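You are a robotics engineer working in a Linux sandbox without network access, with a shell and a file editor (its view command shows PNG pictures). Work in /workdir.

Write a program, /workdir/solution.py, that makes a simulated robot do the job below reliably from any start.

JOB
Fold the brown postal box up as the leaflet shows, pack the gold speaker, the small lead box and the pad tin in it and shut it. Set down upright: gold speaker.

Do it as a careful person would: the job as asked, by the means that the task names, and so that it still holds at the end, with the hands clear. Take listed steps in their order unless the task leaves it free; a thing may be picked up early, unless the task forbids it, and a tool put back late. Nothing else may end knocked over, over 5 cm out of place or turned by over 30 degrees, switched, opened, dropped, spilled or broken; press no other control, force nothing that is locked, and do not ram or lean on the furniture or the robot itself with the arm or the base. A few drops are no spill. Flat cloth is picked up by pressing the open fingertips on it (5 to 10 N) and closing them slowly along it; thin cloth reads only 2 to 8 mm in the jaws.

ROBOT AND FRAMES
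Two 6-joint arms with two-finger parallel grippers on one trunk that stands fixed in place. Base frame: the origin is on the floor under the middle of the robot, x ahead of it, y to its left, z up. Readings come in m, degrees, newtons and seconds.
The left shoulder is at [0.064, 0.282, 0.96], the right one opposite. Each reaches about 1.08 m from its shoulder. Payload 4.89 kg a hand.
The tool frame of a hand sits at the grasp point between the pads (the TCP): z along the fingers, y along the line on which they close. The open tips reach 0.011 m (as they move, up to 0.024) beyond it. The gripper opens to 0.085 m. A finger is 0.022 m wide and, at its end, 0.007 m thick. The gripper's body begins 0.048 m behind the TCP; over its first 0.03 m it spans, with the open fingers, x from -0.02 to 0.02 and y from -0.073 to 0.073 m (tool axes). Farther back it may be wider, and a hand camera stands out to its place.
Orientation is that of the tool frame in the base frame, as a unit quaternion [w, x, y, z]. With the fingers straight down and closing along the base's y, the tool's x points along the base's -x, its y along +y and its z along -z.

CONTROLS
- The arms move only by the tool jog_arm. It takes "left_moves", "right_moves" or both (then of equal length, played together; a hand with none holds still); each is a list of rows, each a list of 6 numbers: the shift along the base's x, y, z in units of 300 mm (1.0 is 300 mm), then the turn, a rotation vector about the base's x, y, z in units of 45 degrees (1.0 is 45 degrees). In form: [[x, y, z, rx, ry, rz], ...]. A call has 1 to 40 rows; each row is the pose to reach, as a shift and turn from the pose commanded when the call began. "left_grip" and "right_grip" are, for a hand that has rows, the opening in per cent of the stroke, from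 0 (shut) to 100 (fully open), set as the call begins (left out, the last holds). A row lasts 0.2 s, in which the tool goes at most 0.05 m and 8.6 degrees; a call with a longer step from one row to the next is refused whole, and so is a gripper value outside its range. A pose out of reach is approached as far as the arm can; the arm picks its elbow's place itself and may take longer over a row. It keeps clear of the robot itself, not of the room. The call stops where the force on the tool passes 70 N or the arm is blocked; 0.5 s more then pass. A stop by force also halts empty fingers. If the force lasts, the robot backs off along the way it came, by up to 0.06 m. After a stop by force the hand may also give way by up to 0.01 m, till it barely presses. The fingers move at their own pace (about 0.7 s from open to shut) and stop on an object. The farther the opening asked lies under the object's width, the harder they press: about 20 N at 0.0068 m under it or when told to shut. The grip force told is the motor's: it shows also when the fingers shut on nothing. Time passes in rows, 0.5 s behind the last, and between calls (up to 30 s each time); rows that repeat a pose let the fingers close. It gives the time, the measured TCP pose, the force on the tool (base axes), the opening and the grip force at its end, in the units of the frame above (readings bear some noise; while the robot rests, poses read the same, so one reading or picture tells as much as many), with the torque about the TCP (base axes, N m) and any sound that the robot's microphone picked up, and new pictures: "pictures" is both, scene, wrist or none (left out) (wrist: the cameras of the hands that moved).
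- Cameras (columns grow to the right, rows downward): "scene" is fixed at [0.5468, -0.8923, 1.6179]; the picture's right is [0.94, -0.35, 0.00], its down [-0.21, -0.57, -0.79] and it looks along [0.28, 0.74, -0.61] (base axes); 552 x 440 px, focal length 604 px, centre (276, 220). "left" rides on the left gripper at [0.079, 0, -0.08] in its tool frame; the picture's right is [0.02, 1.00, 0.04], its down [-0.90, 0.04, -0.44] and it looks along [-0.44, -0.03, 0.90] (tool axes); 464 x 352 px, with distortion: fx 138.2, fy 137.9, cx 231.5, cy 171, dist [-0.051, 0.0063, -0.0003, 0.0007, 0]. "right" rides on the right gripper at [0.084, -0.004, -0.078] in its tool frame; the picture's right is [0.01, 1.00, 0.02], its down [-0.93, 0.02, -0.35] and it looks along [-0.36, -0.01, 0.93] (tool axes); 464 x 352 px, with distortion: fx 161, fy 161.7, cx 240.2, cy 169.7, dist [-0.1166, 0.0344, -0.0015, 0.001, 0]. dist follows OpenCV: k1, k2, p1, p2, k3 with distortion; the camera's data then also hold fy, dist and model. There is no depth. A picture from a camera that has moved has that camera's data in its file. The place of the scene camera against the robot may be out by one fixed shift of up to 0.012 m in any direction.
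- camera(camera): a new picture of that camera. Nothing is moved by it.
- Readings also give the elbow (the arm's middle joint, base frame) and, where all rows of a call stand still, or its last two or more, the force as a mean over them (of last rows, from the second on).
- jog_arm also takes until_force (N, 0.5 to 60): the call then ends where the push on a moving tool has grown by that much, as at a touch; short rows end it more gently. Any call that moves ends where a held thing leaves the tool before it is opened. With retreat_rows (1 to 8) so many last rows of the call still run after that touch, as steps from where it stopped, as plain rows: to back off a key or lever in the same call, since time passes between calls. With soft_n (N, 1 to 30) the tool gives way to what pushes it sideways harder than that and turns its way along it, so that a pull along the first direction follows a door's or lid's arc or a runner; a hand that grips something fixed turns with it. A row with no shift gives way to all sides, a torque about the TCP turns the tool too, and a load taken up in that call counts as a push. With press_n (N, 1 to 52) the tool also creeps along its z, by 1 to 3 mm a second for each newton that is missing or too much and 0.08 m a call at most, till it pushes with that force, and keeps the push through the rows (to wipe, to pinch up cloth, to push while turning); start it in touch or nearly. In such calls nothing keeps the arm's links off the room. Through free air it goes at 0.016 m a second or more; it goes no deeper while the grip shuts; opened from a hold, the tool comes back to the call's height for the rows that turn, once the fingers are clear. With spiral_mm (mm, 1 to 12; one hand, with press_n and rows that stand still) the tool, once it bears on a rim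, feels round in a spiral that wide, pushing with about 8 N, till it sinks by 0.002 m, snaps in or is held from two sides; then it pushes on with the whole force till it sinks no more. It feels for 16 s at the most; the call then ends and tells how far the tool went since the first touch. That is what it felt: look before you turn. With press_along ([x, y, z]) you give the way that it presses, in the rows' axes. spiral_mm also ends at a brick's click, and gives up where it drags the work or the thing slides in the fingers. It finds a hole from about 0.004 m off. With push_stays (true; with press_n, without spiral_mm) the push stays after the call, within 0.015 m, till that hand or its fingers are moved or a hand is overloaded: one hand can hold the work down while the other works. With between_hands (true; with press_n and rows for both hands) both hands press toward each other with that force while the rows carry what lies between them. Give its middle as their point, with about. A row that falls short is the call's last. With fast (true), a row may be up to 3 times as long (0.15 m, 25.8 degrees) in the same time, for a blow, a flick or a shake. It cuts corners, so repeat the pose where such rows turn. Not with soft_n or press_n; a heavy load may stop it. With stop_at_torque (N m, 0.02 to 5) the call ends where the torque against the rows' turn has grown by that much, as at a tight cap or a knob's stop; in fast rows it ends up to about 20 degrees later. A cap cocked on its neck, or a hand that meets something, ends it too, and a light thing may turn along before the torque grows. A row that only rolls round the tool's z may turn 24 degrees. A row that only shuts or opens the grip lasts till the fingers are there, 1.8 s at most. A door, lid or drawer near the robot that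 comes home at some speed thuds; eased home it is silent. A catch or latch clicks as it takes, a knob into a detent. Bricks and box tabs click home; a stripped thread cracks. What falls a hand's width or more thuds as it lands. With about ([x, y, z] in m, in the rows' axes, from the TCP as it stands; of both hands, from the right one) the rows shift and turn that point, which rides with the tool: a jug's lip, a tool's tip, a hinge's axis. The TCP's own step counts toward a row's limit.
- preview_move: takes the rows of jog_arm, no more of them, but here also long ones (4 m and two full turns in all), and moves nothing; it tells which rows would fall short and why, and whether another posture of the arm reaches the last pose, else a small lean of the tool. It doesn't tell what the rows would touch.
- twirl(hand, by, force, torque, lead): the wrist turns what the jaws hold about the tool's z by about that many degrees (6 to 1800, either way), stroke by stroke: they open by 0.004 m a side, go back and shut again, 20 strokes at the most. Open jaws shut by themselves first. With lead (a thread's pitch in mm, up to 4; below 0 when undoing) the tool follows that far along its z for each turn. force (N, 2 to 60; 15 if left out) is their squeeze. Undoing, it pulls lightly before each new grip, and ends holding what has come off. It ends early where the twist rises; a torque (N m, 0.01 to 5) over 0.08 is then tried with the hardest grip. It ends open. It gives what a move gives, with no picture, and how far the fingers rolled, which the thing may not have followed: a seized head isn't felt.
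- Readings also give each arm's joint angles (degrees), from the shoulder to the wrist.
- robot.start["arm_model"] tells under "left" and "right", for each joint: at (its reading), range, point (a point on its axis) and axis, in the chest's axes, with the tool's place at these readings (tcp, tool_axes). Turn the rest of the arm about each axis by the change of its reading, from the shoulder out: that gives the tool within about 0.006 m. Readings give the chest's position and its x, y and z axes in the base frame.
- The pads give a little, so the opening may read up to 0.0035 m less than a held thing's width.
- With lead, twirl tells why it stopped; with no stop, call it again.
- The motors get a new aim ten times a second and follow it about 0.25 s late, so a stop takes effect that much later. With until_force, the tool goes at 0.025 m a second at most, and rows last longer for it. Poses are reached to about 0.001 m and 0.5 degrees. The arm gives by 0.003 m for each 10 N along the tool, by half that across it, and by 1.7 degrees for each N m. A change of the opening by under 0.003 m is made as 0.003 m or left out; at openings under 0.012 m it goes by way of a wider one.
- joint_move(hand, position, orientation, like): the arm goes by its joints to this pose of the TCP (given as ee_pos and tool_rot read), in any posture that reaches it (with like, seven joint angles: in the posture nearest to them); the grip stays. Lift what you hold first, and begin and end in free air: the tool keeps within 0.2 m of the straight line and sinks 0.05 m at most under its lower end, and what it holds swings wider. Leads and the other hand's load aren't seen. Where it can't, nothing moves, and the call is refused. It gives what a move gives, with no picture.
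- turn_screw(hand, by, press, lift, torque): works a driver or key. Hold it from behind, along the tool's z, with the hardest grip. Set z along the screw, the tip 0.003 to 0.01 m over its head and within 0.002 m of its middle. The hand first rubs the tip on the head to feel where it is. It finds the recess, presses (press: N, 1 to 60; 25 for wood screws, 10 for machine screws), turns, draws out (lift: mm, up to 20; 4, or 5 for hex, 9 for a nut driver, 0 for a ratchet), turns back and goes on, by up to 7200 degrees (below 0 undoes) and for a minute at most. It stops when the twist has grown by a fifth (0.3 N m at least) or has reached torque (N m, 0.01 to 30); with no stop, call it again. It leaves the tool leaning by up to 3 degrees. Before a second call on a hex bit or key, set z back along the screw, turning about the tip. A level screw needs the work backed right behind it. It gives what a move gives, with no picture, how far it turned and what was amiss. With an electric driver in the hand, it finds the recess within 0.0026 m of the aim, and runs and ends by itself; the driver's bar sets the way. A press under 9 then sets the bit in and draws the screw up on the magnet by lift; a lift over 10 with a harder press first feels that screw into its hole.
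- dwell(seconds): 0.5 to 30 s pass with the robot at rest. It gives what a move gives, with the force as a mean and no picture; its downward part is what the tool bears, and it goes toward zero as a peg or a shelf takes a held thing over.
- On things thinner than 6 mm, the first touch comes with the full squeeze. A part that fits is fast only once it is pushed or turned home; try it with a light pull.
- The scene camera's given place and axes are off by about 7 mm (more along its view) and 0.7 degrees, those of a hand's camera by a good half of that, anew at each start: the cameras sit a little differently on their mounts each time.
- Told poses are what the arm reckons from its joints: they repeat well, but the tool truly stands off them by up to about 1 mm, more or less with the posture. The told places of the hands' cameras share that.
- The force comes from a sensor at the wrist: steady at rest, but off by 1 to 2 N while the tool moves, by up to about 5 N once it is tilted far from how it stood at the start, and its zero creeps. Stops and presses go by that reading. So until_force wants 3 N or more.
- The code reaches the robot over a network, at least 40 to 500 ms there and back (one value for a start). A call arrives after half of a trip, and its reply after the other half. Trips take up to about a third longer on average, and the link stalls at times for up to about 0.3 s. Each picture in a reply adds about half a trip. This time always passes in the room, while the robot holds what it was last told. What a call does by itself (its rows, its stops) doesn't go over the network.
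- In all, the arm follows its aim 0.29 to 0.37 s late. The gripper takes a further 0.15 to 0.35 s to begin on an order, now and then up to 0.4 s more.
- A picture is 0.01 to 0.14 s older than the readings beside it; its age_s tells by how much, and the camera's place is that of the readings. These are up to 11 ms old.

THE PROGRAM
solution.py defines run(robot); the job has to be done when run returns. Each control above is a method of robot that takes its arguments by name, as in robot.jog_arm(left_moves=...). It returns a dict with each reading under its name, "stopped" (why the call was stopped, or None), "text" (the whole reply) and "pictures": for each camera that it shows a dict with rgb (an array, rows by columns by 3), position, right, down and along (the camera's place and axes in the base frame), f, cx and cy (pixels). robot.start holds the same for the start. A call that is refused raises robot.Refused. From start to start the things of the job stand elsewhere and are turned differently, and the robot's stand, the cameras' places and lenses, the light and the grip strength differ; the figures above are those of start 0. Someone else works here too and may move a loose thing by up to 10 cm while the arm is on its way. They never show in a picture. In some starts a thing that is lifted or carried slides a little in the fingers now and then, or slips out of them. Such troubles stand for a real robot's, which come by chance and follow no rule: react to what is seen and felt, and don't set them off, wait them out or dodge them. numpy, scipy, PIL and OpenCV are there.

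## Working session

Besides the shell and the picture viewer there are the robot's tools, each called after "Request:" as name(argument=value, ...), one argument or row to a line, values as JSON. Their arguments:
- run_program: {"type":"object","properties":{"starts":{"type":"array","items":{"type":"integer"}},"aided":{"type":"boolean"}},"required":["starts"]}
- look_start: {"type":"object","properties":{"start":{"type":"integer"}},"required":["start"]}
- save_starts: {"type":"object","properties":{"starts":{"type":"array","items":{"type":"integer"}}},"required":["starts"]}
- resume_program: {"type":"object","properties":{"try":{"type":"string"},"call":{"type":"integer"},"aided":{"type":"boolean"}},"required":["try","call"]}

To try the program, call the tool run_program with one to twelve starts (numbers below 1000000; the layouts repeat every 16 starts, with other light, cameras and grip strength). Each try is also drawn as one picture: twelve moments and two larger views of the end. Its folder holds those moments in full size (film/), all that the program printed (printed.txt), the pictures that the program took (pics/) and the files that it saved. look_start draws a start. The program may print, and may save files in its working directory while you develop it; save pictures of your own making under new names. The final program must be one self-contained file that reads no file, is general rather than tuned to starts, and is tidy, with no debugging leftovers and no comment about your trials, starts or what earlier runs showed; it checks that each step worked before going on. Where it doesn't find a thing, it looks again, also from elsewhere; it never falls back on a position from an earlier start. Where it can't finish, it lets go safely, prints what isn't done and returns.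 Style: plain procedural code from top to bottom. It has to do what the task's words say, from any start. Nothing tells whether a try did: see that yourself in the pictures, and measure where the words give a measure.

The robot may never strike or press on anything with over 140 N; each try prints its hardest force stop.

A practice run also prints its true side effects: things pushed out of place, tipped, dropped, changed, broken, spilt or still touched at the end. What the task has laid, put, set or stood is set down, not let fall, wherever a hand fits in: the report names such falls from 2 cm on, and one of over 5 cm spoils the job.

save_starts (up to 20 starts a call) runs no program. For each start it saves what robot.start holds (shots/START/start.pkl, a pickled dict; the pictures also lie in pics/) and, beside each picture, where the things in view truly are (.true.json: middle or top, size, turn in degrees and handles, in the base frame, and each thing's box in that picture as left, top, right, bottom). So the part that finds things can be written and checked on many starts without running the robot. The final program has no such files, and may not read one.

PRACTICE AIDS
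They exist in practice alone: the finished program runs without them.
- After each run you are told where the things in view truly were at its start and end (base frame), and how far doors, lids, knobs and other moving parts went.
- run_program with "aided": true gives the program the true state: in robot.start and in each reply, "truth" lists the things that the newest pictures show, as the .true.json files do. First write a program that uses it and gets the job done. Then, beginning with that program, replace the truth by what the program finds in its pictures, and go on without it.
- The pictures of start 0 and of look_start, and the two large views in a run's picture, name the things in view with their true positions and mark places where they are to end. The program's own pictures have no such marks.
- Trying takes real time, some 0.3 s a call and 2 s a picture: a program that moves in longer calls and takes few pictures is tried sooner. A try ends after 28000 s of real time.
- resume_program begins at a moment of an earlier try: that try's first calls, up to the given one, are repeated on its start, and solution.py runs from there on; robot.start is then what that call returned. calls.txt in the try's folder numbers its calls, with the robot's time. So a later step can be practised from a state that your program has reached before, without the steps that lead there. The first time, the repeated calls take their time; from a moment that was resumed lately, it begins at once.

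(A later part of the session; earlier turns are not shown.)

Request:
run_program(
  starts=[37,45,47,44,32,40,41,33,34,46,42,35],
  aided=true,
)

```text
start 37: the program ran to its end; ended at 475 s after 226 calls; force stops 0; side effects: none; picture: runs/041_start37/film.png
truly, at the start (base frame, m): brown postal box middle [0.449, 0.295, 0.733], turned -7.0 degrees; gold speaker middle [0.37, -0.054, 0.76], turned 20.0 degrees; brown postal box inside top [0.449, 0.296, 0.734], turned -7.0 degrees; small lead box middle [0.472, -0.065, 0.75], turned 177.0 degrees; pad tin middle [0.534, -0.055, 0.748], turned -69.0 degrees; brown postal box right back ear middle [0.59, 0.37, 0.733], turned to 0.0 degrees (shut 90.0, open 0.0); brown postal box back wall middle [0.461, 0.392, 0.733], turned to -0.0 degrees (shut 90.0, open 0.0); brown postal box right lid wing middle [0.589, 0.473, 0.733], turned to 0.0 degrees (shut 90.0, open 0.0); brown postal box right side middle [0.579, 0.279, 0.733], turned to -0.0 degrees (shut 90.0, open 0.0); brown postal box lid middle [0.472, 0.484, 0.733], turned to -0.0 degrees (shut 90.0, open 0.0); brown postal box right front ear middle [0.568, 0.187, 0.733], turned to -0.0 degrees (shut 90.0, open 0.0); brown postal box lid flap middle [0.482, 0.571, 0.733], turned to -0.0 degrees (shut 90.0, open 0.0); postal box leaflet middle [0.835, 0.329, 0.864], turned -89.0 degrees; brown postal box front wall middle [0.437, 0.197, 0.733], turned to -0.0 degrees (shut 90.0, open 0.0); brown postal box left back ear middle [0.33, 0.401, 0.733], turned to 0.0 degrees (shut 90.0, open 0.0); order tray middle [0.463, -0.051, 0.737], turned 84.0 degrees
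truly, at the end (base frame, m): brown postal box middle [0.524, 0.309, 0.762], turned -1.0 degrees; gold speaker middle [0.37, -0.054, 0.76], turned 20.0 degrees; brown postal box inside top [0.524, 0.312, 0.763], turned -1.0 degrees; small lead box middle [0.472, -0.065, 0.75], turned 177.0 degrees; pad tin middle [0.534, -0.055, 0.748], turned -69.0 degrees; brown postal box wall top middle [0.523, 0.282, 0.847], turned to 90.5 degrees (shut 90.0, open 0.0); brown postal box front wall middle [0.523, 0.265, 0.82], turned to 89.6 degrees (shut 90.0, open 0.0); brown postal box inner wall middle [0.523, 0.271, 0.817], turned to 88.9 degrees (shut 90.0, open 0.0); brown postal box left front ear middle [0.454, 0.268, 0.819], turned to 89.6 degrees (shut 90.0, open 0.0); brown postal box lid middle [0.525, 0.493, 0.738], turned to 4.6 degrees (shut 90.0, open 0.0); brown postal box right side middle [0.623, 0.323, 0.791], turned to 89.5 degrees (shut 90.0, open 0.0); brown postal box right back ear middle [0.594, 0.382, 0.762], turned to 83.6 degrees (shut 90.0, open 0.0); brown postal box lid flap middle [0.526, 0.579, 0.751], turned to 13.8 degrees (shut 90.0, open 0.0); brown postal box right lid wing middle [0.644, 0.495, 0.738], turned to 0.3 degrees (shut 90.0, open 0.0); brown postal box back wall middle [0.524, 0.401, 0.733], turned to 26.3 degrees (shut 90.0, open 0.0); brown postal box left back ear middle [0.454, 0.383, 0.762], turned to 83.5 degrees (shut 90.0, open 0.0)
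truly, parts that move: brown postal box right back ear turns from 90 (shut) to 0 (open) degrees: 0 at the start, -71 to 154.4 on the way, 83.6 at the end; brown postal box back wall turns from 90 (shut) to 0 (open) degrees: -0 at the start, -1 to 86 on the way, 26.3 at the end; brown postal box right lid wing turns from 90 (shut) to 0 (open) degrees: 0 at the start, 0 to 0.3 on the way, 0.3 at the end; brown postal box right side turns from 90 (shut) to 0 (open) degrees: -0 at the start, -0 to 159.1 on the way, 89.5 at the end; brown postal box lid turns from 90 (shut) to 0 (open) degrees: -0 at the start, -0.2 to 12.4 on the way, 4.6 at the end; brown postal box right front ear turns from 90 (shut) to 0 (open) degrees: -0 at the start, -71.2 to 155.4 on the way, 89.6 at the end; brown postal box lid flap turns from 90 (shut) to 0 (open) degrees: -0 at the start, -19.9 to 55 on the way, 13.8 at the end; brown postal box front wall turns from 90 (shut) to 0 (open) degrees: -0 at the start, -1 to 90.6 on the way, 89.6 at the end
Not done: fold the lid's wings and flap, stand the box on its floor, pack the gold speaker, pack the small lead box, pack the pad tin, shut the lid

start 45: the program ran to its end; ended at 586 s after 228 calls; force stops 0; side effects: none; picture: runs/041_start45/film.png
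truly, at the start (base frame, m): brown postal box middle [0.471, 0.124, 0.735], turned 1.0 degrees; gold speaker middle [0.519, -0.324, 0.762], turned 175.0 degrees; brown postal box inside top [0.471, 0.126, 0.737], turned 1.0 degrees; small lead box middle [0.567, -0.264, 0.752], turned 167.0 degrees; pad tin middle [0.578, -0.16, 0.749], turned 141.0 degrees; spray bottle middle [0.705, -0.524, 0.869], turned -171.0 degrees; brown postal box right back ear middle [0.605, 0.222, 0.735], turned to 0.0 degrees (shut 90.0, open 0.0); brown postal box right side middle [0.607, 0.126, 0.735], turned to -0.0 degrees (shut 90.0, open 0.0); brown postal box right lid wing middle [0.591, 0.325, 0.735], turned to 0.0 degrees (shut 90.0, open 0.0); order tray middle [0.559, -0.258, 0.739], turned 168.0 degrees; brown postal box right front ear middle [0.608, 0.028, 0.735], turned to -0.0 degrees (shut 90.0, open 0.0); brown postal box back wall middle [0.47, 0.225, 0.735], turned to -0.0 degrees (shut 90.0, open 0.0); postal box leaflet middle [0.903, 0.044, 0.866], turned -82.0 degrees; brown postal box lid middle [0.468, 0.32, 0.735], turned to -0.0 degrees (shut 90.0, open 0.0); brown postal box front wall middle [0.473, 0.024, 0.735], turned to -0.0 degrees (shut 90.0, open 0.0); brown postal box lid flap middle [0.467, 0.41, 0.735], turned to -0.0 degrees (shut 90.0, open 0.0)
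truly, at the end (base frame, m): brown postal box middle [0.547, 0.184, 0.774], turned 0.0 degrees; gold speaker middle [0.519, -0.324, 0.762], turned 175.0 degrees; brown postal box inside top [0.547, 0.186, 0.774], turned 0.0 degrees; small lead box middle [0.567, -0.264, 0.752], turned 167.0 degrees; pad tin middle [0.578, -0.16, 0.749], turned 141.0 degrees; brown postal box front wall middle [0.547, 0.143, 0.838], turned to 89.6 degrees (shut 90.0, open 0.0); brown postal box wall top middle [0.547, 0.162, 0.861], turned to 92.2 degrees (shut 90.0, open 0.0); brown postal box inner wall middle [0.547, 0.149, 0.834], turned to 87.1 degrees (shut 90.0, open 0.0); brown postal box lid middle [0.548, 0.368, 0.735], turned to -0.0 degrees (shut 90.0, open 0.0); brown postal box right back ear middle [0.623, 0.258, 0.761], turned to 85.3 degrees (shut 90.0, open 0.0); brown postal box right side middle [0.652, 0.2, 0.799], turned to 89.8 degrees (shut 90.0, open 0.0); brown postal box back wall middle [0.548, 0.273, 0.735], turned to 33.5 degrees (shut 90.0, open 0.0); brown postal box right lid wing middle [0.671, 0.371, 0.735], turned to 0.1 degrees (shut 90.0, open 0.0); brown postal box lid flap middle [0.549, 0.457, 0.743], turned to 17.9 degrees (shut 90.0, open 0.0); brown postal box left back ear middle [0.472, 0.258, 0.761], turned to 85.5 degrees (shut 90.0, open 0.0); brown postal box left side middle [0.443, 0.201, 0.799], turned to 89.9 degrees (shut 90.0, open 0.0)
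truly, parts that move: brown postal box right back ear turns from 90 (shut) to 0 (open) degrees: 0 at the start, -68.3 to 153.7 on the way, 85.3 at the end; brown postal box right side turns from 90 (shut) to 0 (open) degrees: -0 at the start, -0 to 158.2 on the way, 89.8 at the end; brown postal box right lid wing turns from 90 (shut) to 0 (open) degrees: 0 at the start, 0 to 0.1 on the way, 0.1 at the end; brown postal box right front ear turns from 90 (shut) to 0 (open) degrees: -0 at the start, -68.6 to 154.5 on the way, 89.6 at the end; brown postal box back wall turns from 90 (shut) to 0 (open) degrees: -0 at the start, -1.1 to 90.4 on the way, 33.5 at the end; brown postal box lid turns from 90 (shut) to 0 (open) degrees: -0 at the start, -0.1 to 6.1 on the way, -0 at the end; brown postal box front wall turns from 90 (shut) to 0 (open) degrees: -0 at the start, -0.8 to 90.4 on the way, 89.6 at the end; brown postal box lid flap turns from 90 (shut) to 0 (open) degrees: -0 at the start, -17.5 to 54.7 on the way, 17.9 at the end
Not done: fold the lid's wings and flap, stand the box on its floor, pack the gold speaker, pack the small lead box, pack the pad tin, shut the lid

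start 47: the program ran to its end; ended at 500 s after 229 calls; force stops 0; side effects: none; picture: runs/041_start47/film.png
truly, at the start (base frame, m): brown postal box middle [0.505, 0.265, 0.734], turned -64.0 degrees; gold speaker middle [0.596, -0.143, 0.76], turned -105.0 degrees; brown postal box inside top [0.507, 0.266, 0.735], turned -64.0 degrees; small lead box middle [0.566, -0.072, 0.751], turned 71.0 degrees; pad tin middle [0.562, 0.006, 0.749], turned -163.0 degrees; order tray middle [0.581, -0.087, 0.738], turned -170.0 degrees; spray bottle middle [0.832, -0.267, 0.867], turned -165.0 degrees; brown postal box back wall middle [0.595, 0.309, 0.734], turned to -0.0 degrees (shut 90.0, open 0.0); brown postal box right side middle [0.562, 0.15, 0.734], turned to -0.0 degrees (shut 90.0, open 0.0); brown postal box left side middle [0.449, 0.38, 0.734], turned to -0.0 degrees (shut 90.0, open 0.0); brown postal box right front ear middle [0.478, 0.109, 0.734], turned to -0.0 degrees (shut 90.0, open 0.0); brown postal box front wall middle [0.416, 0.221, 0.734], turned to -0.0 degrees (shut 90.0, open 0.0); brown postal box left back ear middle [0.533, 0.421, 0.734], turned to 0.0 degrees (shut 90.0, open 0.0); brown postal box left front ear middle [0.365, 0.339, 0.734], turned to -0.0 degrees (shut 90.0, open 0.0); brown postal box wall top middle [0.384, 0.205, 0.734], turned to -0.0 degrees (shut 90.0, open 0.0); brown postal box right back ear middle [0.646, 0.191, 0.734], turned to 0.0 degrees (shut 90.0, open 0.0)
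truly, at the end (base frame, m): brown postal box middle [0.546, 0.298, 0.769], turned -1.0 degrees; gold speaker middle [0.596, -0.143, 0.76], turned -105.0 degrees; brown postal box inside top [0.546, 0.301, 0.77], turned -1.0 degrees; small lead box middle [0.566, -0.072, 0.751], turned 71.0 degrees; pad tin middle [0.562, 0.006, 0.749], turned -163.0 degrees; brown postal box wall top middle [0.546, 0.277, 0.858], turned to 91.8 degrees (shut 90.0, open 0.0); brown postal box front wall middle [0.545, 0.258, 0.833], turned to 89.6 degrees (shut 90.0, open 0.0); brown postal box inner wall middle [0.545, 0.264, 0.829], turned to 87.5 degrees (shut 90.0, open 0.0); brown postal box left front ear middle [0.478, 0.261, 0.831], turned to 89.6 degrees (shut 90.0, open 0.0); brown postal box lid middle [0.549, 0.482, 0.734], turned to -0.0 degrees (shut 90.0, open 0.0); brown postal box right back ear middle [0.614, 0.371, 0.761], turned to 85.1 degrees (shut 90.0, open 0.0); brown postal box right side middle [0.643, 0.314, 0.797], turned to 89.8 degrees (shut 90.0, open 0.0); brown postal box back wall middle [0.547, 0.388, 0.734], turned to 31.9 degrees (shut 90.0, open 0.0); brown postal box right lid wing middle [0.664, 0.484, 0.734], turned to 0.1 degrees (shut 90.0, open 0.0); brown postal box left back ear middle [0.48, 0.373, 0.761], turned to 85.1 degrees (shut 90.0, open 0.0); brown postal box lid flap middle [0.55, 0.571, 0.741], turned to 15.7 degrees (shut 90.0, open 0.0)
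truly, parts that move: brown postal box back wall turns from 90 (shut) to 0 (open) degrees: -0 at the start, -0.8 to 90.4 on the way, 31.9 at the end; brown postal box right side turns from 90 (shut) to 0 (open) degrees: -0 at the start, -0 to 159.3 on the way, 89.8 at the end; brown postal box left side turns from 90 (shut) to 0 (open) degrees: -0 at the start, -0 to 158.5 on the way, 89.8 at the end; brown postal box right front ear turns from 90 (shut) to 0 (open) degrees: -0 at the start, -71.7 to 153.8 on the way, 89.6 at the end; brown postal box front wall turns from 90 (shut) to 0 (open) degrees: -0 at the start, -0 to 90.7 on the way, 89.6 at the end; brown postal box left back ear turns from 90 (shut) to 0 (open) degrees: 0 at the start, -69 to 156.1 on the way, 85.1 at the end; brown postal box left front ear turns from 90 (shut) to 0 (open) degrees: -0 at the start, -69 to 156.5 on the way, 89.6 at the end; brown postal box wall top turns from 90 (shut) to 0 (open) degrees: -0 at the start, -0.1 to 97.5 on the way, 91.8 at the end
Not done: fold the lid's wings and flap, stand the box on its floor, pack the gold speaker, pack the small lead box, pack the pad tin, shut the lid

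start 44: the program ran to its end; ended at 478 s after 229 calls; force stops 1, the hardest at 90 N; side effects: none; picture: runs/041_start44/film.png
truly, at the start (base frame, m): brown postal box middle [0.417, 0.247, 0.732], turned -96.0 degrees; gold speaker middle [0.583, -0.041, 0.76], turned -23.0 degrees; brown postal box inside top [0.419, 0.247, 0.733], turned -96.0 degrees; small lead box middle [0.484, -0.028, 0.75], turned -69.0 degrees; pad tin middle [0.433, -0.064, 0.747], turned -59.0 degrees; order tray middle [0.499, -0.04, 0.737], turned -71.0 degrees; brown postal box left back ear middle [0.518, 0.359, 0.732], turned to 0.0 degrees (shut 90.0, open 0.0); brown postal box back wall middle [0.509, 0.237, 0.732], turned to -0.0 degrees (shut 90.0, open 0.0); brown postal box left lid wing middle [0.61, 0.337, 0.732], turned to 0.0 degrees (shut 90.0, open 0.0); brown postal box left side middle [0.43, 0.369, 0.732], turned to -0.0 degrees (shut 90.0, open 0.0); brown postal box lid middle [0.595, 0.228, 0.732], turned to -0.0 degrees (shut 90.0, open 0.0); brown postal box right back ear middle [0.492, 0.116, 0.732], turned to 0.0 degrees (shut 90.0, open 0.0); brown postal box right lid wing middle [0.586, 0.118, 0.732], turned to 0.0 degrees (shut 90.0, open 0.0); brown postal box left front ear middle [0.343, 0.378, 0.732], turned to -0.0 degrees (shut 90.0, open 0.0); brown postal box lid flap middle [0.677, 0.219, 0.732], turned to -0.0 degrees (shut 90.0, open 0.0); brown postal box front wall middle [0.326, 0.257, 0.732], turned to -0.0 degrees (shut 90.0, open 0.0)
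truly, at the end (base frame, m): brown postal box middle [0.527, 0.306, 0.732], turned -1.0 degrees; gold speaker middle [0.583, -0.041, 0.76], turned -23.0 degrees; brown postal box inside top [0.527, 0.308, 0.733], turned -1.0 degrees; small lead box middle [0.484, -0.028, 0.75], turned -69.0 degrees; pad tin middle [0.433, -0.064, 0.747], turned -59.0 degrees; brown postal box lid flap middle [0.532, 0.532, 0.84], turned to 11.8 degrees (shut 90.0, open 0.0); brown postal box lid middle [0.531, 0.469, 0.788], turned to 15.4 degrees (shut 90.0, open 0.0); brown postal box wall top middle [0.526, 0.246, 0.791], turned to 87.5 degrees (shut 90.0, open 0.0); brown postal box right lid wing middle [0.64, 0.47, 0.789], turned to 0.2 degrees (shut 90.0, open 0.0); brown postal box front wall middle [0.526, 0.243, 0.762], turned to 89.5 degrees (shut 90.0, open 0.0); brown postal box inner wall middle [0.526, 0.25, 0.762], turned to 91.7 degrees (shut 90.0, open 0.0); brown postal box left lid wing middle [0.421, 0.474, 0.789], turned to 0.2 degrees (shut 90.0, open 0.0); brown postal box left front ear middle [0.461, 0.248, 0.762], turned to 89.6 degrees (shut 90.0, open 0.0); brown postal box right side middle [0.621, 0.304, 0.762], turned to 89.1 degrees (shut 90.0, open 0.0); brown postal box right back ear middle [0.593, 0.368, 0.762], turned to 81.1 degrees (shut 90.0, open 0.0); brown postal box back wall middle [0.529, 0.396, 0.743], turned to 21.2 degrees (shut 90.0, open 0.0)
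truly, parts that move: brown postal box left back ear turns from 90 (shut) to 0 (open) degrees: 0 at the start, -71.5 to 152.1 on the way, 81 at the end; brown postal box back wall turns from 90 (shut) to 0 (open) degrees: -0 at the start, -1 to 22.3 on the way, 21.2 at the end; brown postal box left lid wing turns from 90 (shut) to 0 (open) degrees: 0 at the start, 0 to 0.2 on the way, 0.2 at the end; brown postal box left side turns from 90 (shut) to 0 (open) degrees: -0 at the start, -0 to 159.1 on the way, 89.1 at the end; brown postal box lid turns from 90 (shut) to 0 (open) degrees: -0 at the start, -0 to 26.8 on the way, 15.4 at the end; brown postal box right back ear turns from 90 (shut) to 0 (open) degrees: 0 at the start, -68.9 to 151.6 on the way, 81.1 at the end; brown postal box right lid wing turns from 90 (shut) to 0 (open) degrees: 0 at the start, 0 to 0.2 on the way, 0.2 at the end; brown postal box left front ear turns from 90 (shut) to 0 (open) degrees: -0 at the start, -71.7 to 153.1 on the way, 89.6 at the end
A move was cut short: stopped in row 31 (left hand): the force on the tool passed its limit at 90 N (the readings are from after the stop); the commanded pose is now the measured one
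A move was cut short: out of reach, approached as far as the arm can: row 8 (row 8: joint 3 at its end (1 is at the shoulder); short by 0.032 m and 5.0 degrees)
A move was cut short: out of reach, approached as far as the arm can: row 1 (row 1: joint 3 at its end (1 is at the shoulder); short by 0.014 m and 0.0 degrees)
Not done: fold the lid's wings and flap, stand the box on its floor, pack the gold speaker, pack the small lead box, pack the pad tin, shut the lid

start 32: the program ran to its end; ended at 423 s after 203 calls; force stops 0; side effects: none; picture: runs/041_start32/film.png
truly, at the start (base frame, m): brown postal box middle [0.802, 0.245, 0.74], turned -25.0 degrees; gold speaker middle [0.851, -0.245, 0.768], turned 43.0 degrees; brown postal box inside top [0.803, 0.247, 0.741], turned -25.0 degrees; small lead box middle [0.845, -0.144, 0.758], turned -14.0 degrees; pad tin middle [0.846, -0.035, 0.755], turned 138.0 degrees; brown postal box left side middle [0.689, 0.298, 0.74], turned to -0.0 degrees (shut 90.0, open 0.0); brown postal box left front ear middle [0.651, 0.217, 0.74], turned to -0.0 degrees (shut 90.0, open 0.0); brown postal box left back ear middle [0.727, 0.38, 0.74], turned to 0.0 degrees (shut 90.0, open 0.0); brown postal box front wall middle [0.762, 0.16, 0.74], turned to -0.0 degrees (shut 90.0, open 0.0); brown postal box left lid wing middle [0.779, 0.462, 0.74], turned to 0.0 degrees (shut 90.0, open 0.0); brown postal box wall top middle [0.748, 0.129, 0.74], turned to 0.0 degrees (shut 90.0, open 0.0); brown postal box back wall middle [0.842, 0.331, 0.74], turned to -0.0 degrees (shut 90.0, open 0.0); brown postal box inner wall middle [0.734, 0.099, 0.74], turned to 0.0 degrees (shut 90.0, open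 0.0); brown postal box lid middle [0.88, 0.412, 0.74], turned to -0.0 degrees (shut 90.0, open 0.0); brown postal box right side middle [0.916, 0.192, 0.74], turned to -0.0 degrees (shut 90.0, open 0.0); brown postal box right front ear middle [0.877, 0.111, 0.74], turned to -0.0 degrees (shut 90.0, open 0.0)
truly, at the end (base frame, m): brown postal box middle [0.745, 0.254, 0.74], turned -1.0 degrees; gold speaker middle [0.851, -0.245, 0.768], turned 43.0 degrees; brown postal box inside top [0.745, 0.256, 0.742], turned -1.0 degrees; small lead box middle [0.845, -0.144, 0.758], turned -14.0 degrees; pad tin middle [0.846, -0.035, 0.755], turned 138.0 degrees; brown postal box inner wall middle [0.744, 0.166, 0.818], turned to 51.6 degrees (shut 90.0, open 0.0); brown postal box wall top middle [0.743, 0.15, 0.79], turned to 22.7 degrees (shut 90.0, open 0.0); brown postal box front wall middle [0.744, 0.17, 0.763], turned to 50.0 degrees (shut 90.0, open 0.0); brown postal box left front ear middle [0.675, 0.191, 0.773], turned to 82.0 degrees (shut 90.0, open 0.0); brown postal box right front ear middle [0.814, 0.188, 0.773], turned to 82.0 degrees (shut 90.0, open 0.0); brown postal box lid flap middle [0.751, 0.522, 0.74], turned to -0.0 degrees (shut 90.0, open 0.0); brown postal box lid middle [0.749, 0.437, 0.74], turned to 0.0 degrees (shut 90.0, open 0.0); brown postal box right lid wing middle [0.861, 0.438, 0.74], turned to 0.0 degrees (shut 90.0, open 0.0); brown postal box left side middle [0.647, 0.256, 0.77], turned to 83.7 degrees (shut 90.0, open 0.0); brown postal box right back ear middle [0.816, 0.317, 0.773], turned to 82.8 degrees (shut 90.0, open 0.0); brown postal box right side middle [0.844, 0.252, 0.77], turned to 83.6 degrees (shut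 90.0, open 0.0)
truly, parts that move: brown postal box left side turns from 90 (shut) to 0 (open) degrees: -0 at the start, -0 to 158.6 on the way, 83.7 at the end; brown postal box left front ear turns from 90 (shut) to 0 (open) degrees: -0 at the start, -70.1 to 154.5 on the way, 82 at the end; brown postal box left back ear turns from 90 (shut) to 0 (open) degrees: 0 at the start, -69.8 to 153.3 on the way, 81.1 at the end; brown postal box front wall turns from 90 (shut) to 0 (open) degrees: -0 at the start, -1.1 to 90.7 on the way, 50 at the end; brown postal box left lid wing turns from 90 (shut) to 0 (open) degrees: 0 at the start, 0 to 0 on the way, 0 at the end; brown postal box wall top turns from 90 (shut) to 0 (open) degrees: 0 at the start, -0.1 to 48.1 on the way, 22.7 at the end; brown postal box back wall turns from 90 (shut) to 0 (open) degrees: -0 at the start, -0.5 to 0.4 on the way, -0 at the end; brown postal box inner wall turns from 90 (shut) to 0 (open) degrees: 0 at the start, 0 to 98.7 on the way, 51.6 at the end
A move was cut short: out of reach, approached as far as the arm can: row 1 (row 1: joint 3 at its end (1 is at the shoulder); short by 0.003 m and 3.0 degrees)
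A move was cut short: out of reach, approached as far as the arm can: row 4 (row 4: joint 3 at its end (1 is at the shoulder); short by 0.013 m and 0.0 degrees)
A move was cut short: out of reach, approached as far as the arm can: row 1 (row 1: joint 3 at its end (1 is at the shoulder); short by 0.02 m and 0.0 degrees)
Not done: roll and lock the front wall, raise the back wall, fold the lid's wings and flap, stand the box on its floor, pack the gold speaker, pack the small lead box, pack the pad tin, shut the lid

start 40: the program ran to its end; ended at 543 s after 229 calls; force stops 0; side effects: none; picture: runs/041_start40/film.png
truly, at the start (base frame, m): brown postal box middle [0.692, 0.125, 0.75], turned -83.0 degrees; gold speaker middle [0.824, -0.157, 0.778], turned -170.0 degrees; brown postal box inside top [0.694, 0.125, 0.752], turned -83.0 degrees; small lead box middle [0.974, -0.098, 0.768], turned 101.0 degrees; pad tin middle [0.876, -0.127, 0.765], turned 27.0 degrees; brown postal box left side middle [0.677, 0.257, 0.75], turned to -0.0 degrees (shut 90.0, open 0.0); brown postal box left back ear middle [0.769, 0.267, 0.75], turned to 0.0 degrees (shut 90.0, open 0.0); brown postal box left front ear middle [0.582, 0.245, 0.75], turned to -0.0 degrees (shut 90.0, open 0.0); brown postal box left lid wing middle [0.869, 0.266, 0.75], turned to 0.0 degrees (shut 90.0, open 0.0); brown postal box back wall middle [0.789, 0.137, 0.75], turned to -0.0 degrees (shut 90.0, open 0.0); brown postal box front wall middle [0.595, 0.114, 0.75], turned to -0.0 degrees (shut 90.0, open 0.0); brown postal box lid middle [0.88, 0.147, 0.75], turned to -0.0 degrees (shut 90.0, open 0.0); brown postal box wall top middle [0.562, 0.11, 0.75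], turned to -0.0 degrees (shut 90.0, open 0.0); brown postal box right front ear middle [0.613, -0.017, 0.75], turned to -0.0 degrees (shut 90.0, open 0.0); brown postal box inner wall middle [0.53, 0.106, 0.75], turned to -0.0 degrees (shut 90.0, open 0.0); brown postal box lid flap middle [0.967, 0.158, 0.75], turned to -0.0 degrees (shut 90.0, open 0.0)
truly, at the end (base frame, m): brown postal box middle [0.649, 0.167, 0.787], turned -2.0 degrees; gold speaker middle [0.824, -0.157, 0.778], turned -170.0 degrees; brown postal box inside top [0.649, 0.17, 0.788], turned -2.0 degrees; small lead box middle [0.974, -0.098, 0.768], turned 101.0 degrees; pad tin middle [0.876, -0.127, 0.765], turned 27.0 degrees; brown postal box wall top middle [0.648, 0.147, 0.873], turned to 92.2 degrees (shut 90.0, open 0.0); brown postal box front wall middle [0.648, 0.127, 0.85], turned to 89.5 degrees (shut 90.0, open 0.0); brown postal box inner wall middle [0.648, 0.133, 0.846], turned to 87.2 degrees (shut 90.0, open 0.0); brown postal box left front ear middle [0.577, 0.132, 0.848], turned to 89.6 degrees (shut 90.0, open 0.0); brown postal box lid middle [0.654, 0.346, 0.75], turned to -0.0 degrees (shut 90.0, open 0.0); brown postal box right side middle [0.752, 0.181, 0.812], turned to 89.6 degrees (shut 90.0, open 0.0); brown postal box right back ear middle [0.724, 0.237, 0.776], turned to 85.1 degrees (shut 90.0, open 0.0); brown postal box lid flap middle [0.656, 0.432, 0.758], turned to 16.7 degrees (shut 90.0, open 0.0); brown postal box back wall middle [0.651, 0.254, 0.75], turned to 33.3 degrees (shut 90.0, open 0.0); brown postal box right lid wing middle [0.773, 0.346, 0.75], turned to 0.1 degrees (shut 90.0, open 0.0); brown postal box left back ear middle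 [0.578, 0.241, 0.776], turned to 85.3 degrees (shut 90.0, open 0.0)
truly, parts that move: brown postal box left side turns from 90 (shut) to 0 (open) degrees: -0 at the start, -0 to 158.9 on the way, 89.8 at the end; brown postal box left back ear turns from 90 (shut) to 0 (open) degrees: 0 at the start, -70.5 to 153.6 on the way, 85.3 at the end; brown postal box left front ear turns from 90 (shut) to 0 (open) degrees: -0 at the start, -70.9 to 154.2 on the way, 89.6 at the end; brown postal box left lid wing turns from 90 (shut) to 0 (open) degrees: 0 at the start, 0 to 0.1 on the way, 0.1 at the end; brown postal box back wall turns from 90 (shut) to 0 (open) degrees: -0 at the start, -1 to 90.4 on the way, 33.3 at the end; brown postal box front wall turns from 90 (shut) to 0 (open) degrees: -0 at the start, -1.6 to 90.3 on the way, 89.5 at the end; brown postal box lid turns from 90 (shut) to 0 (open) degrees: -0 at the start, -0.5 to 7.6 on the way, -0 at the end; brown postal box wall top turns from 90 (shut) to 0 (open) degrees: -0 at the start, -0.1 to 96.4 on the way, 92.2 at the end
Not done: fold the lid's wings and flap, stand the box on its floor, pack the gold speaker, pack the small lead box, pack the pad tin, shut the lid

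start 41: the program ran to its end; ended at 528 s after 231 calls; force stops 0; side effects: none; picture: runs/041_start41/film.png
truly, at the start (base frame, m): brown postal box middle [0.786, 0.164, 0.739], turned -10.0 degrees; gold speaker middle [0.879, -0.179, 0.767], turned -98.0 degrees; brown postal box inside top [0.786, 0.166, 0.741], turned -10.0 degrees; small lead box middle [0.933, -0.116, 0.757], turned -118.0 degrees; pad tin middle [0.983, -0.054, 0.753], turned 111.0 degrees; brown postal box left back ear middle [0.676, 0.276, 0.739], turned to 0.0 degrees (shut 90.0, open 0.0); brown postal box left side middle [0.66, 0.186, 0.739], turned to -0.0 degrees (shut 90.0, open 0.0); brown postal box left lid wing middle [0.704, 0.369, 0.739], turned to 0.0 degrees (shut 90.0, open 0.0); brown postal box left front ear middle [0.645, 0.095, 0.739], turned to -0.0 degrees (shut 90.0, open 0.0); brown postal box back wall middle [0.802, 0.258, 0.739], turned to -0.0 degrees (shut 90.0, open 0.0); spray bottle middle [0.828, -0.432, 0.873], turned -143.0 degrees; brown postal box lid middle [0.817, 0.347, 0.739], turned to -0.0 degrees (shut 90.0, open 0.0); brown postal box front wall middle [0.77, 0.071, 0.739], turned to -0.0 degrees (shut 90.0, open 0.0); brown postal box wall top middle [0.765, 0.038, 0.739], turned to 0.0 degrees (shut 90.0, open 0.0); brown postal box lid flap middle [0.831, 0.431, 0.739], turned to -0.0 degrees (shut 90.0, open 0.0); brown postal box inner wall middle [0.759, 0.007, 0.739], turned to 0.0 degrees (shut 90.0, open 0.0)
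truly, at the end (base frame, m): brown postal box middle [0.734, 0.137, 0.776], turned -2.0 degrees; gold speaker middle [0.879, -0.179, 0.767], turned -98.0 degrees; brown postal box inside top [0.734, 0.139, 0.776], turned -2.0 degrees; small lead box middle [0.933, -0.116, 0.757], turned -118.0 degrees; pad tin middle [0.983, -0.054, 0.753], turned 111.0 degrees; brown postal box front wall middle [0.733, 0.099, 0.837], turned to 89.5 degrees (shut 90.0, open 0.0); brown postal box wall top middle [0.733, 0.118, 0.86], turned to 92.3 degrees (shut 90.0, open 0.0); brown postal box inner wall middle [0.733, 0.105, 0.833], turned to 87.0 degrees (shut 90.0, open 0.0); brown postal box left front ear middle [0.665, 0.104, 0.835], turned to 89.6 degrees (shut 90.0, open 0.0); brown postal box lid middle [0.739, 0.31, 0.739], turned to -0.0 degrees (shut 90.0, open 0.0); brown postal box right side middle [0.833, 0.151, 0.8], turned to 89.7 degrees (shut 90.0, open 0.0); brown postal box right back ear middle [0.805, 0.205, 0.764], turned to 85.4 degrees (shut 90.0, open 0.0); brown postal box lid flap middle [0.741, 0.394, 0.747], turned to 19.1 degrees (shut 90.0, open 0.0); brown postal box back wall middle [0.736, 0.221, 0.739], turned to 34.2 degrees (shut 90.0, open 0.0); brown postal box right lid wing middle [0.853, 0.31, 0.739], turned to 0.1 degrees (shut 90.0, open 0.0); brown postal box left back ear middle [0.667, 0.209, 0.764], turned to 85.4 degrees (shut 90.0, open 0.0)
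truly, parts that move: brown postal box left back ear turns from 90 (shut) to 0 (open) degrees: 0 at the start, -68.4 to 152.6 on the way, 85.4 at the end; brown postal box left side turns from 90 (shut) to 0 (open) degrees: -0 at the start, -0 to 158.1 on the way, 89.8 at the end; brown postal box left lid wing turns from 90 (shut) to 0 (open) degrees: 0 at the start, 0 to 0.1 on the way, 0.1 at the end; brown postal box left front ear turns from 90 (shut) to 0 (open) degrees: -0 at the start, -68.8 to 154.6 on the way, 89.6 at the end; brown postal box back wall turns from 90 (shut) to 0 (open) degrees: -0 at the start, -0.8 to 90.4 on the way, 34.2 at the end; brown postal box lid turns from 90 (shut) to 0 (open) degrees: -0 at the start, -0.1 to 6.5 on the way, -0 at the end; brown postal box front wall turns from 90 (shut) to 0 (open) degrees: -0 at the start, -0.8 to 90.4 on the way, 89.5 at the end; brown postal box wall top turns from 90 (shut) to 0 (open) degrees: 0 at the start, -0.1 to 96.4 on the way, 92.3 at the end
Not done: fold the lid's wings and flap, stand the box on its floor, pack the gold speaker, pack the small lead box, pack the pad tin, shut the lid

start 33: the program ran to its end; ended at 514 s after 230 calls; force stops 0; side effects: none; picture: runs/041_start33/film.png
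truly, at the start (base frame, m): brown postal box middle [0.489, 0.056, 0.744], turned -64.0 degrees; gold speaker middle [0.48, -0.19, 0.772], turned 146.0 degrees; brown postal box inside top [0.49, 0.057, 0.745], turned -64.0 degrees; small lead box middle [0.564, -0.212, 0.761], turned -76.0 degrees; pad tin middle [0.642, -0.177, 0.759], turned -130.0 degrees; order tray middle [0.569, -0.187, 0.748], turned 107.0 degrees; brown postal box back wall middle [0.576, 0.098, 0.744], turned to -0.0 degrees (shut 90.0, open 0.0); brown postal box lid middle [0.659, 0.138, 0.744], turned to -0.0 degrees (shut 90.0, open 0.0); brown postal box left back ear middle [0.511, 0.219, 0.744], turned to 0.0 degrees (shut 90.0, open 0.0); brown postal box left side middle [0.429, 0.179, 0.744], turned to -0.0 degrees (shut 90.0, open 0.0); brown postal box left lid wing middle [0.608, 0.251, 0.744], turned to 0.0 degrees (shut 90.0, open 0.0); brown postal box right front ear middle [0.464, -0.107, 0.744], turned to -0.0 degrees (shut 90.0, open 0.0); brown postal box right back ear middle [0.63, -0.027, 0.744], turned to 0.0 degrees (shut 90.0, open 0.0); brown postal box right side middle [0.548, -0.067, 0.744], turned to -0.0 degrees (shut 90.0, open 0.0); brown postal box front wall middle [0.401, 0.014, 0.744], turned to -0.0 degrees (shut 90.0, open 0.0); brown postal box right lid wing middle [0.715, 0.028, 0.744], turned to 0.0 degrees (shut 90.0, open 0.0)
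truly, at the end (base frame, m): brown postal box middle [0.552, 0.174, 0.779], turned -2.0 degrees; gold speaker middle [0.48, -0.19, 0.772], turned 146.0 degrees; brown postal box inside top [0.552, 0.176, 0.78], turned -2.0 degrees; small lead box middle [0.564, -0.212, 0.761], turned -76.0 degrees; pad tin middle [0.642, -0.177, 0.759], turned -130.0 degrees; brown postal box wall top middle [0.551, 0.156, 0.866], turned to 92.1 degrees (shut 90.0, open 0.0); brown postal box front wall middle [0.55, 0.136, 0.842], turned to 89.6 degrees (shut 90.0, open 0.0); brown postal box inner wall middle [0.55, 0.142, 0.838], turned to 87.2 degrees (shut 90.0, open 0.0); brown postal box lid middle [0.559, 0.351, 0.744], turned to -0.0 degrees (shut 90.0, open 0.0); brown postal box right side middle [0.657, 0.187, 0.806], turned to 89.8 degrees (shut 90.0, open 0.0); brown postal box right back ear middle [0.63, 0.241, 0.771], turned to 85.3 degrees (shut 90.0, open 0.0); brown postal box lid flap middle [0.563, 0.437, 0.751], turned to 15.7 degrees (shut 90.0, open 0.0); brown postal box back wall middle [0.555, 0.26, 0.744], turned to 33.3 degrees (shut 90.0, open 0.0); brown postal box right lid wing middle [0.683, 0.349, 0.744], turned to 0.1 degrees (shut 90.0, open 0.0); brown postal box left back ear middle [0.479, 0.248, 0.771], turned to 85.2 degrees (shut 90.0, open 0.0); brown postal box left side middle [0.447, 0.195, 0.806], turned to 89.7 degrees (shut 90.0, open 0.0)
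truly, parts that move: brown postal box back wall turns from 90 (shut) to 0 (open) degrees: -0 at the start, -1.1 to 90.4 on the way, 33.3 at the end; brown postal box lid turns from 90 (shut) to 0 (open) degrees: -0 at the start, -0.1 to 5.6 on the way, -0 at the end; brown postal box left back ear turns from 90 (shut) to 0 (open) degrees: 0 at the start, -73 to 156 on the way, 85.2 at the end; brown postal box left side turns from 90 (shut) to 0 (open) degrees: -0 at the start, -0 to 159.7 on the way, 89.7 at the end; brown postal box left lid wing turns from 90 (shut) to 0 (open) degrees: 0 at the start, 0 to 0.1 on the way, 0.1 at the end; brown postal box right front ear turns from 90 (shut) to 0 (open) degrees: -0 at the start, -70.2 to 154.9 on the way, 89.6 at the end; brown postal box right back ear turns from 90 (shut) to 0 (open) degrees: 0 at the start, -69.8 to 156.2 on the way, 85.3 at the end; brown postal box right side turns from 90 (shut) to 0 (open) degrees: -0 at the start, -0 to 158.7 on the way, 89.8 at the end
Not done: fold the lid's wings and flap, stand the box on its floor, pack the gold speaker, pack the small lead box, pack the pad tin, shut the lid

start 34: the program ran to its end; ended at 510 s after 245 calls; force stops 0; side effects: none; picture: runs/041_start34/film.png
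truly, at the start (base frame, m): brown postal box middle [0.532, 0.164, 0.743], turned -98.0 degrees; gold speaker middle [0.593, -0.158, 0.771], turned 11.0 degrees; brown postal box inside top [0.534, 0.164, 0.744], turned -98.0 degrees; small lead box middle [0.516, -0.132, 0.76], turned -90.0 degrees; pad tin middle [0.421, -0.122, 0.756], turned 178.0 degrees; spray bottle middle [0.591, -0.387, 0.876], turned 109.0 degrees; brown postal box left back ear middle [0.637, 0.285, 0.743], turned to 0.0 degrees (shut 90.0, open 0.0); brown postal box back wall middle [0.621, 0.151, 0.743], turned to -0.0 degrees (shut 90.0, open 0.0); brown postal box left lid wing middle [0.725, 0.26, 0.743], turned to 0.0 degrees (shut 90.0, open 0.0); brown postal box left side middle [0.552, 0.298, 0.743], turned to -0.0 degrees (shut 90.0, open 0.0); brown postal box lid middle [0.705, 0.139, 0.743], turned to -0.0 degrees (shut 90.0, open 0.0); order tray middle [0.502, -0.145, 0.747], turned -91.0 degrees; brown postal box left front ear middle [0.465, 0.311, 0.743], turned to -0.0 degrees (shut 90.0, open 0.0); brown postal box lid flap middle [0.784, 0.127, 0.743], turned to -0.0 degrees (shut 90.0, open 0.0); brown postal box front wall middle [0.443, 0.177, 0.743], turned to -0.0 degrees (shut 90.0, open 0.0); postal box leaflet middle [0.94, 0.191, 0.874], turned -88.0 degrees
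truly, at the end (base frame, m): brown postal box middle [0.571, 0.191, 0.743], turned 0.0 degrees; gold speaker middle [0.593, -0.158, 0.771], turned 11.0 degrees; brown postal box inside top [0.571, 0.192, 0.744], turned 0.0 degrees; small lead box middle [0.516, -0.132, 0.76], turned -90.0 degrees; pad tin middle [0.421, -0.122, 0.756], turned 178.0 degrees; brown postal box lid flap middle [0.57, 0.414, 0.844], turned to 11.7 degrees (shut 90.0, open 0.0); brown postal box wall top middle [0.571, 0.134, 0.802], turned to 89.8 degrees (shut 90.0, open 0.0); brown postal box inner wall middle [0.571, 0.138, 0.773], turned to 89.5 degrees (shut 90.0, open 0.0); brown postal box front wall middle [0.571, 0.13, 0.773], turned to 89.5 degrees (shut 90.0, open 0.0); brown postal box lid middle [0.57, 0.351, 0.796], turned to 11.9 degrees (shut 90.0, open 0.0); brown postal box left front ear middle [0.497, 0.134, 0.773], turned to 89.6 degrees (shut 90.0, open 0.0); brown postal box right side middle [0.677, 0.191, 0.772], turned to 89.3 degrees (shut 90.0, open 0.0); brown postal box right back ear middle [0.648, 0.252, 0.773], turned to 81.8 degrees (shut 90.0, open 0.0); brown postal box left side middle [0.465, 0.19, 0.772], turned to 89.3 degrees (shut 90.0, open 0.0); brown postal box right lid wing middle [0.693, 0.354, 0.797], turned to 0.3 degrees (shut 90.0, open 0.0); brown postal box left back ear middle [0.494, 0.251, 0.773], turned to 81.8 degrees (shut 90.0, open 0.0)
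truly, parts that move: brown postal box left back ear turns from 90 (shut) to 0 (open) degrees: 0 at the start, -71.8 to 153 on the way, 81.8 at the end; brown postal box back wall turns from 90 (shut) to 0 (open) degrees: -0 at the start, -0.7 to 78.8 on the way, 22.1 at the end; brown postal box left lid wing turns from 90 (shut) to 0 (open) degrees: 0 at the start, 0 to 0.2 on the way, 0.2 at the end; brown postal box left side turns from 90 (shut) to 0 (open) degrees: -0 at the start, -0 to 159.3 on the way, 89.3 at the end; brown postal box lid turns from 90 (shut) to 0 (open) degrees: -0 at the start, -0.1 to 25 on the way, 11.9 at the end; brown postal box left front ear turns from 90 (shut) to 0 (open) degrees: -0 at the start, -71.8 to 154.1 on the way, 89.6 at the end; brown postal box lid flap turns from 90 (shut) to 0 (open) degrees: -0 at the start, -24 to 53.4 on the way, 11.7 at the end; brown postal box front wall turns from 90 (shut) to 0 (open) degrees: -0 at the start, -1.2 to 90.4 on the way, 89.5 at the end
Not done: fold the lid's wings and flap, stand the box on its floor, pack the gold speaker, pack the small lead box, pack the pad tin, shut the lid

start 46: the program ran to its end; ended at 504 s after 223 calls; force stops 0; side effects: none; picture: runs/041_start46/film.png
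truly, at the start (base frame, m): brown postal box middle [0.379, 0.193, 0.743], turned -85.0 degrees; gold speaker middle [0.316, -0.17, 0.77], turned -6.0 degrees; brown postal box inside top [0.38, 0.193, 0.744], turned -85.0 degrees; small lead box middle [0.386, -0.154, 0.76], turned 2.0 degrees; pad tin middle [0.439, -0.115, 0.757], turned 21.0 degrees; postal box leaflet middle [0.865, 0.26, 0.874], turned -86.0 degrees; brown postal box lid flap middle [0.634, 0.214, 0.743], turned to -0.0 degrees (shut 90.0, open 0.0); brown postal box left lid wing middle [0.547, 0.325, 0.743], turned to 0.0 degrees (shut 90.0, open 0.0); brown postal box lid middle [0.553, 0.207, 0.743], turned to -0.0 degrees (shut 90.0, open 0.0); spray bottle middle [0.877, -0.131, 0.876], turned -55.0 degrees; brown postal box left back ear middle [0.454, 0.33, 0.743], turned to 0.0 degrees (shut 90.0, open 0.0); brown postal box back wall middle [0.469, 0.2, 0.743], turned to -0.0 degrees (shut 90.0, open 0.0); brown postal box right lid wing middle [0.566, 0.09, 0.743], turned to 0.0 degrees (shut 90.0, open 0.0); brown postal box right back ear middle [0.476, 0.07, 0.743], turned to 0.0 degrees (shut 90.0, open 0.0); brown postal box left side middle [0.368, 0.323, 0.743], turned to -0.0 degrees (shut 90.0, open 0.0)
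truly, at the end (base frame, m): brown postal box middle [0.533, 0.231, 0.771], turned -2.0 degrees; gold speaker middle [0.316, -0.17, 0.77], turned -6.0 degrees; brown postal box inside top [0.533, 0.233, 0.771], turned -2.0 degrees; small lead box middle [0.386, -0.154, 0.76], turned 2.0 degrees; pad tin middle [0.439, -0.115, 0.757], turned 21.0 degrees; brown postal box wall top middle [0.532, 0.208, 0.851], turned to 87.1 degrees (shut 90.0, open 0.0); brown postal box front wall middle [0.532, 0.191, 0.826], turned to 89.5 degrees (shut 90.0, open 0.0); brown postal box inner wall middle [0.532, 0.198, 0.823], turned to 92.2 degrees (shut 90.0, open 0.0); brown postal box left front ear middle [0.461, 0.196, 0.824], turned to 89.6 degrees (shut 90.0, open 0.0); brown postal box lid middle [0.538, 0.399, 0.748], turned to 5.5 degrees (shut 90.0, open 0.0); brown postal box lid flap middle [0.54, 0.478, 0.761], turned to 12.7 degrees (shut 90.0, open 0.0); brown postal box right side middle [0.634, 0.242, 0.797], turned to 89.1 degrees (shut 90.0, open 0.0); brown postal box right back ear middle [0.607, 0.296, 0.769], turned to 83.2 degrees (shut 90.0, open 0.0); brown postal box right lid wing middle [0.655, 0.398, 0.748], turned to 0.1 degrees (shut 90.0, open 0.0); brown postal box back wall middle [0.535, 0.314, 0.743], turned to 28.0 degrees (shut 90.0, open 0.0); brown postal box left back ear middle [0.463, 0.3, 0.769], turned to 83.2 degrees (shut 90.0, open 0.0)
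truly, parts that move: brown postal box lid flap turns from 90 (shut) to 0 (open) degrees: -0 at the start, -20.4 to 56.1 on the way, 12.7 at the end; brown postal box left lid wing turns from 90 (shut) to 0 (open) degrees: 0 at the start, 0 to 0.2 on the way, 0.2 at the end; brown postal box lid turns from 90 (shut) to 0 (open) degrees: -0 at the start, -0.1 to 11.1 on the way, 5.5 at the end; brown postal box left back ear turns from 90 (shut) to 0 (open) degrees: 0 at the start, -72.5 to 153.8 on the way, 83.2 at the end; brown postal box back wall turns from 90 (shut) to 0 (open) degrees: -0 at the start, -1 to 85.9 on the way, 28 at the end; brown postal box right lid wing turns from 90 (shut) to 0 (open) degrees: 0 at the start, 0 to 0.1 on the way, 0.1 at the end; brown postal box right back ear turns from 90 (shut) to 0 (open) degrees: 0 at the start, -68.4 to 153.6 on the way, 83.2 at the end; brown postal box left side turns from 90 (shut) to 0 (open) degrees: -0 at the start, -0 to 159.5 on the way, 89.1 at the end
Not done: fold the lid's wings and flap, stand the box on its floor, pack the gold speaker, pack the small lead box, pack the pad tin, shut the lid

start 42: the program ran to its end; ended at 539 s after 274 calls; force stops 0; side effects: none; picture: runs/041_start42/film.png
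truly, at the start (base frame, m): brown postal box middle [0.64, 0.178, 0.743], turned -110.0 degrees; gold speaker middle [0.588, -0.179, 0.77], turned 41.0 degrees; brown postal box inside top [0.642, 0.177, 0.745], turned -110.0 degrees; small lead box middle [0.59, -0.11, 0.761], turned 18.0 degrees; pad tin middle [0.623, -0.049, 0.757], turned -42.0 degrees; order tray middle [0.608, -0.12, 0.748], turned 152.0 degrees; brown postal box right back ear middle [0.686, 0.025, 0.743], turned to 0.0 degrees (shut 90.0, open 0.0); brown postal box left front ear middle [0.594, 0.33, 0.743], turned to -0.0 degrees (shut 90.0, open 0.0); brown postal box left side middle [0.684, 0.297, 0.743], turned to -0.0 degrees (shut 90.0, open 0.0); brown postal box front wall middle [0.547, 0.212, 0.743], turned to -0.0 degrees (shut 90.0, open 0.0); brown postal box wall top middle [0.516, 0.223, 0.743], turned to -0.0 degrees (shut 90.0, open 0.0); brown postal box right lid wing middle [0.784, 0.002, 0.743], turned to 0.0 degrees (shut 90.0, open 0.0); brown postal box right side middle [0.596, 0.058, 0.743], turned to -0.0 degrees (shut 90.0, open 0.0); brown postal box inner wall middle [0.486, 0.234, 0.743], turned to 0.0 degrees (shut 90.0, open 0.0); brown postal box left back ear middle [0.774, 0.264, 0.743], turned to 0.0 degrees (shut 90.0, open 0.0); brown postal box back wall middle [0.733, 0.143, 0.743], turned to -0.0 degrees (shut 90.0, open 0.0)
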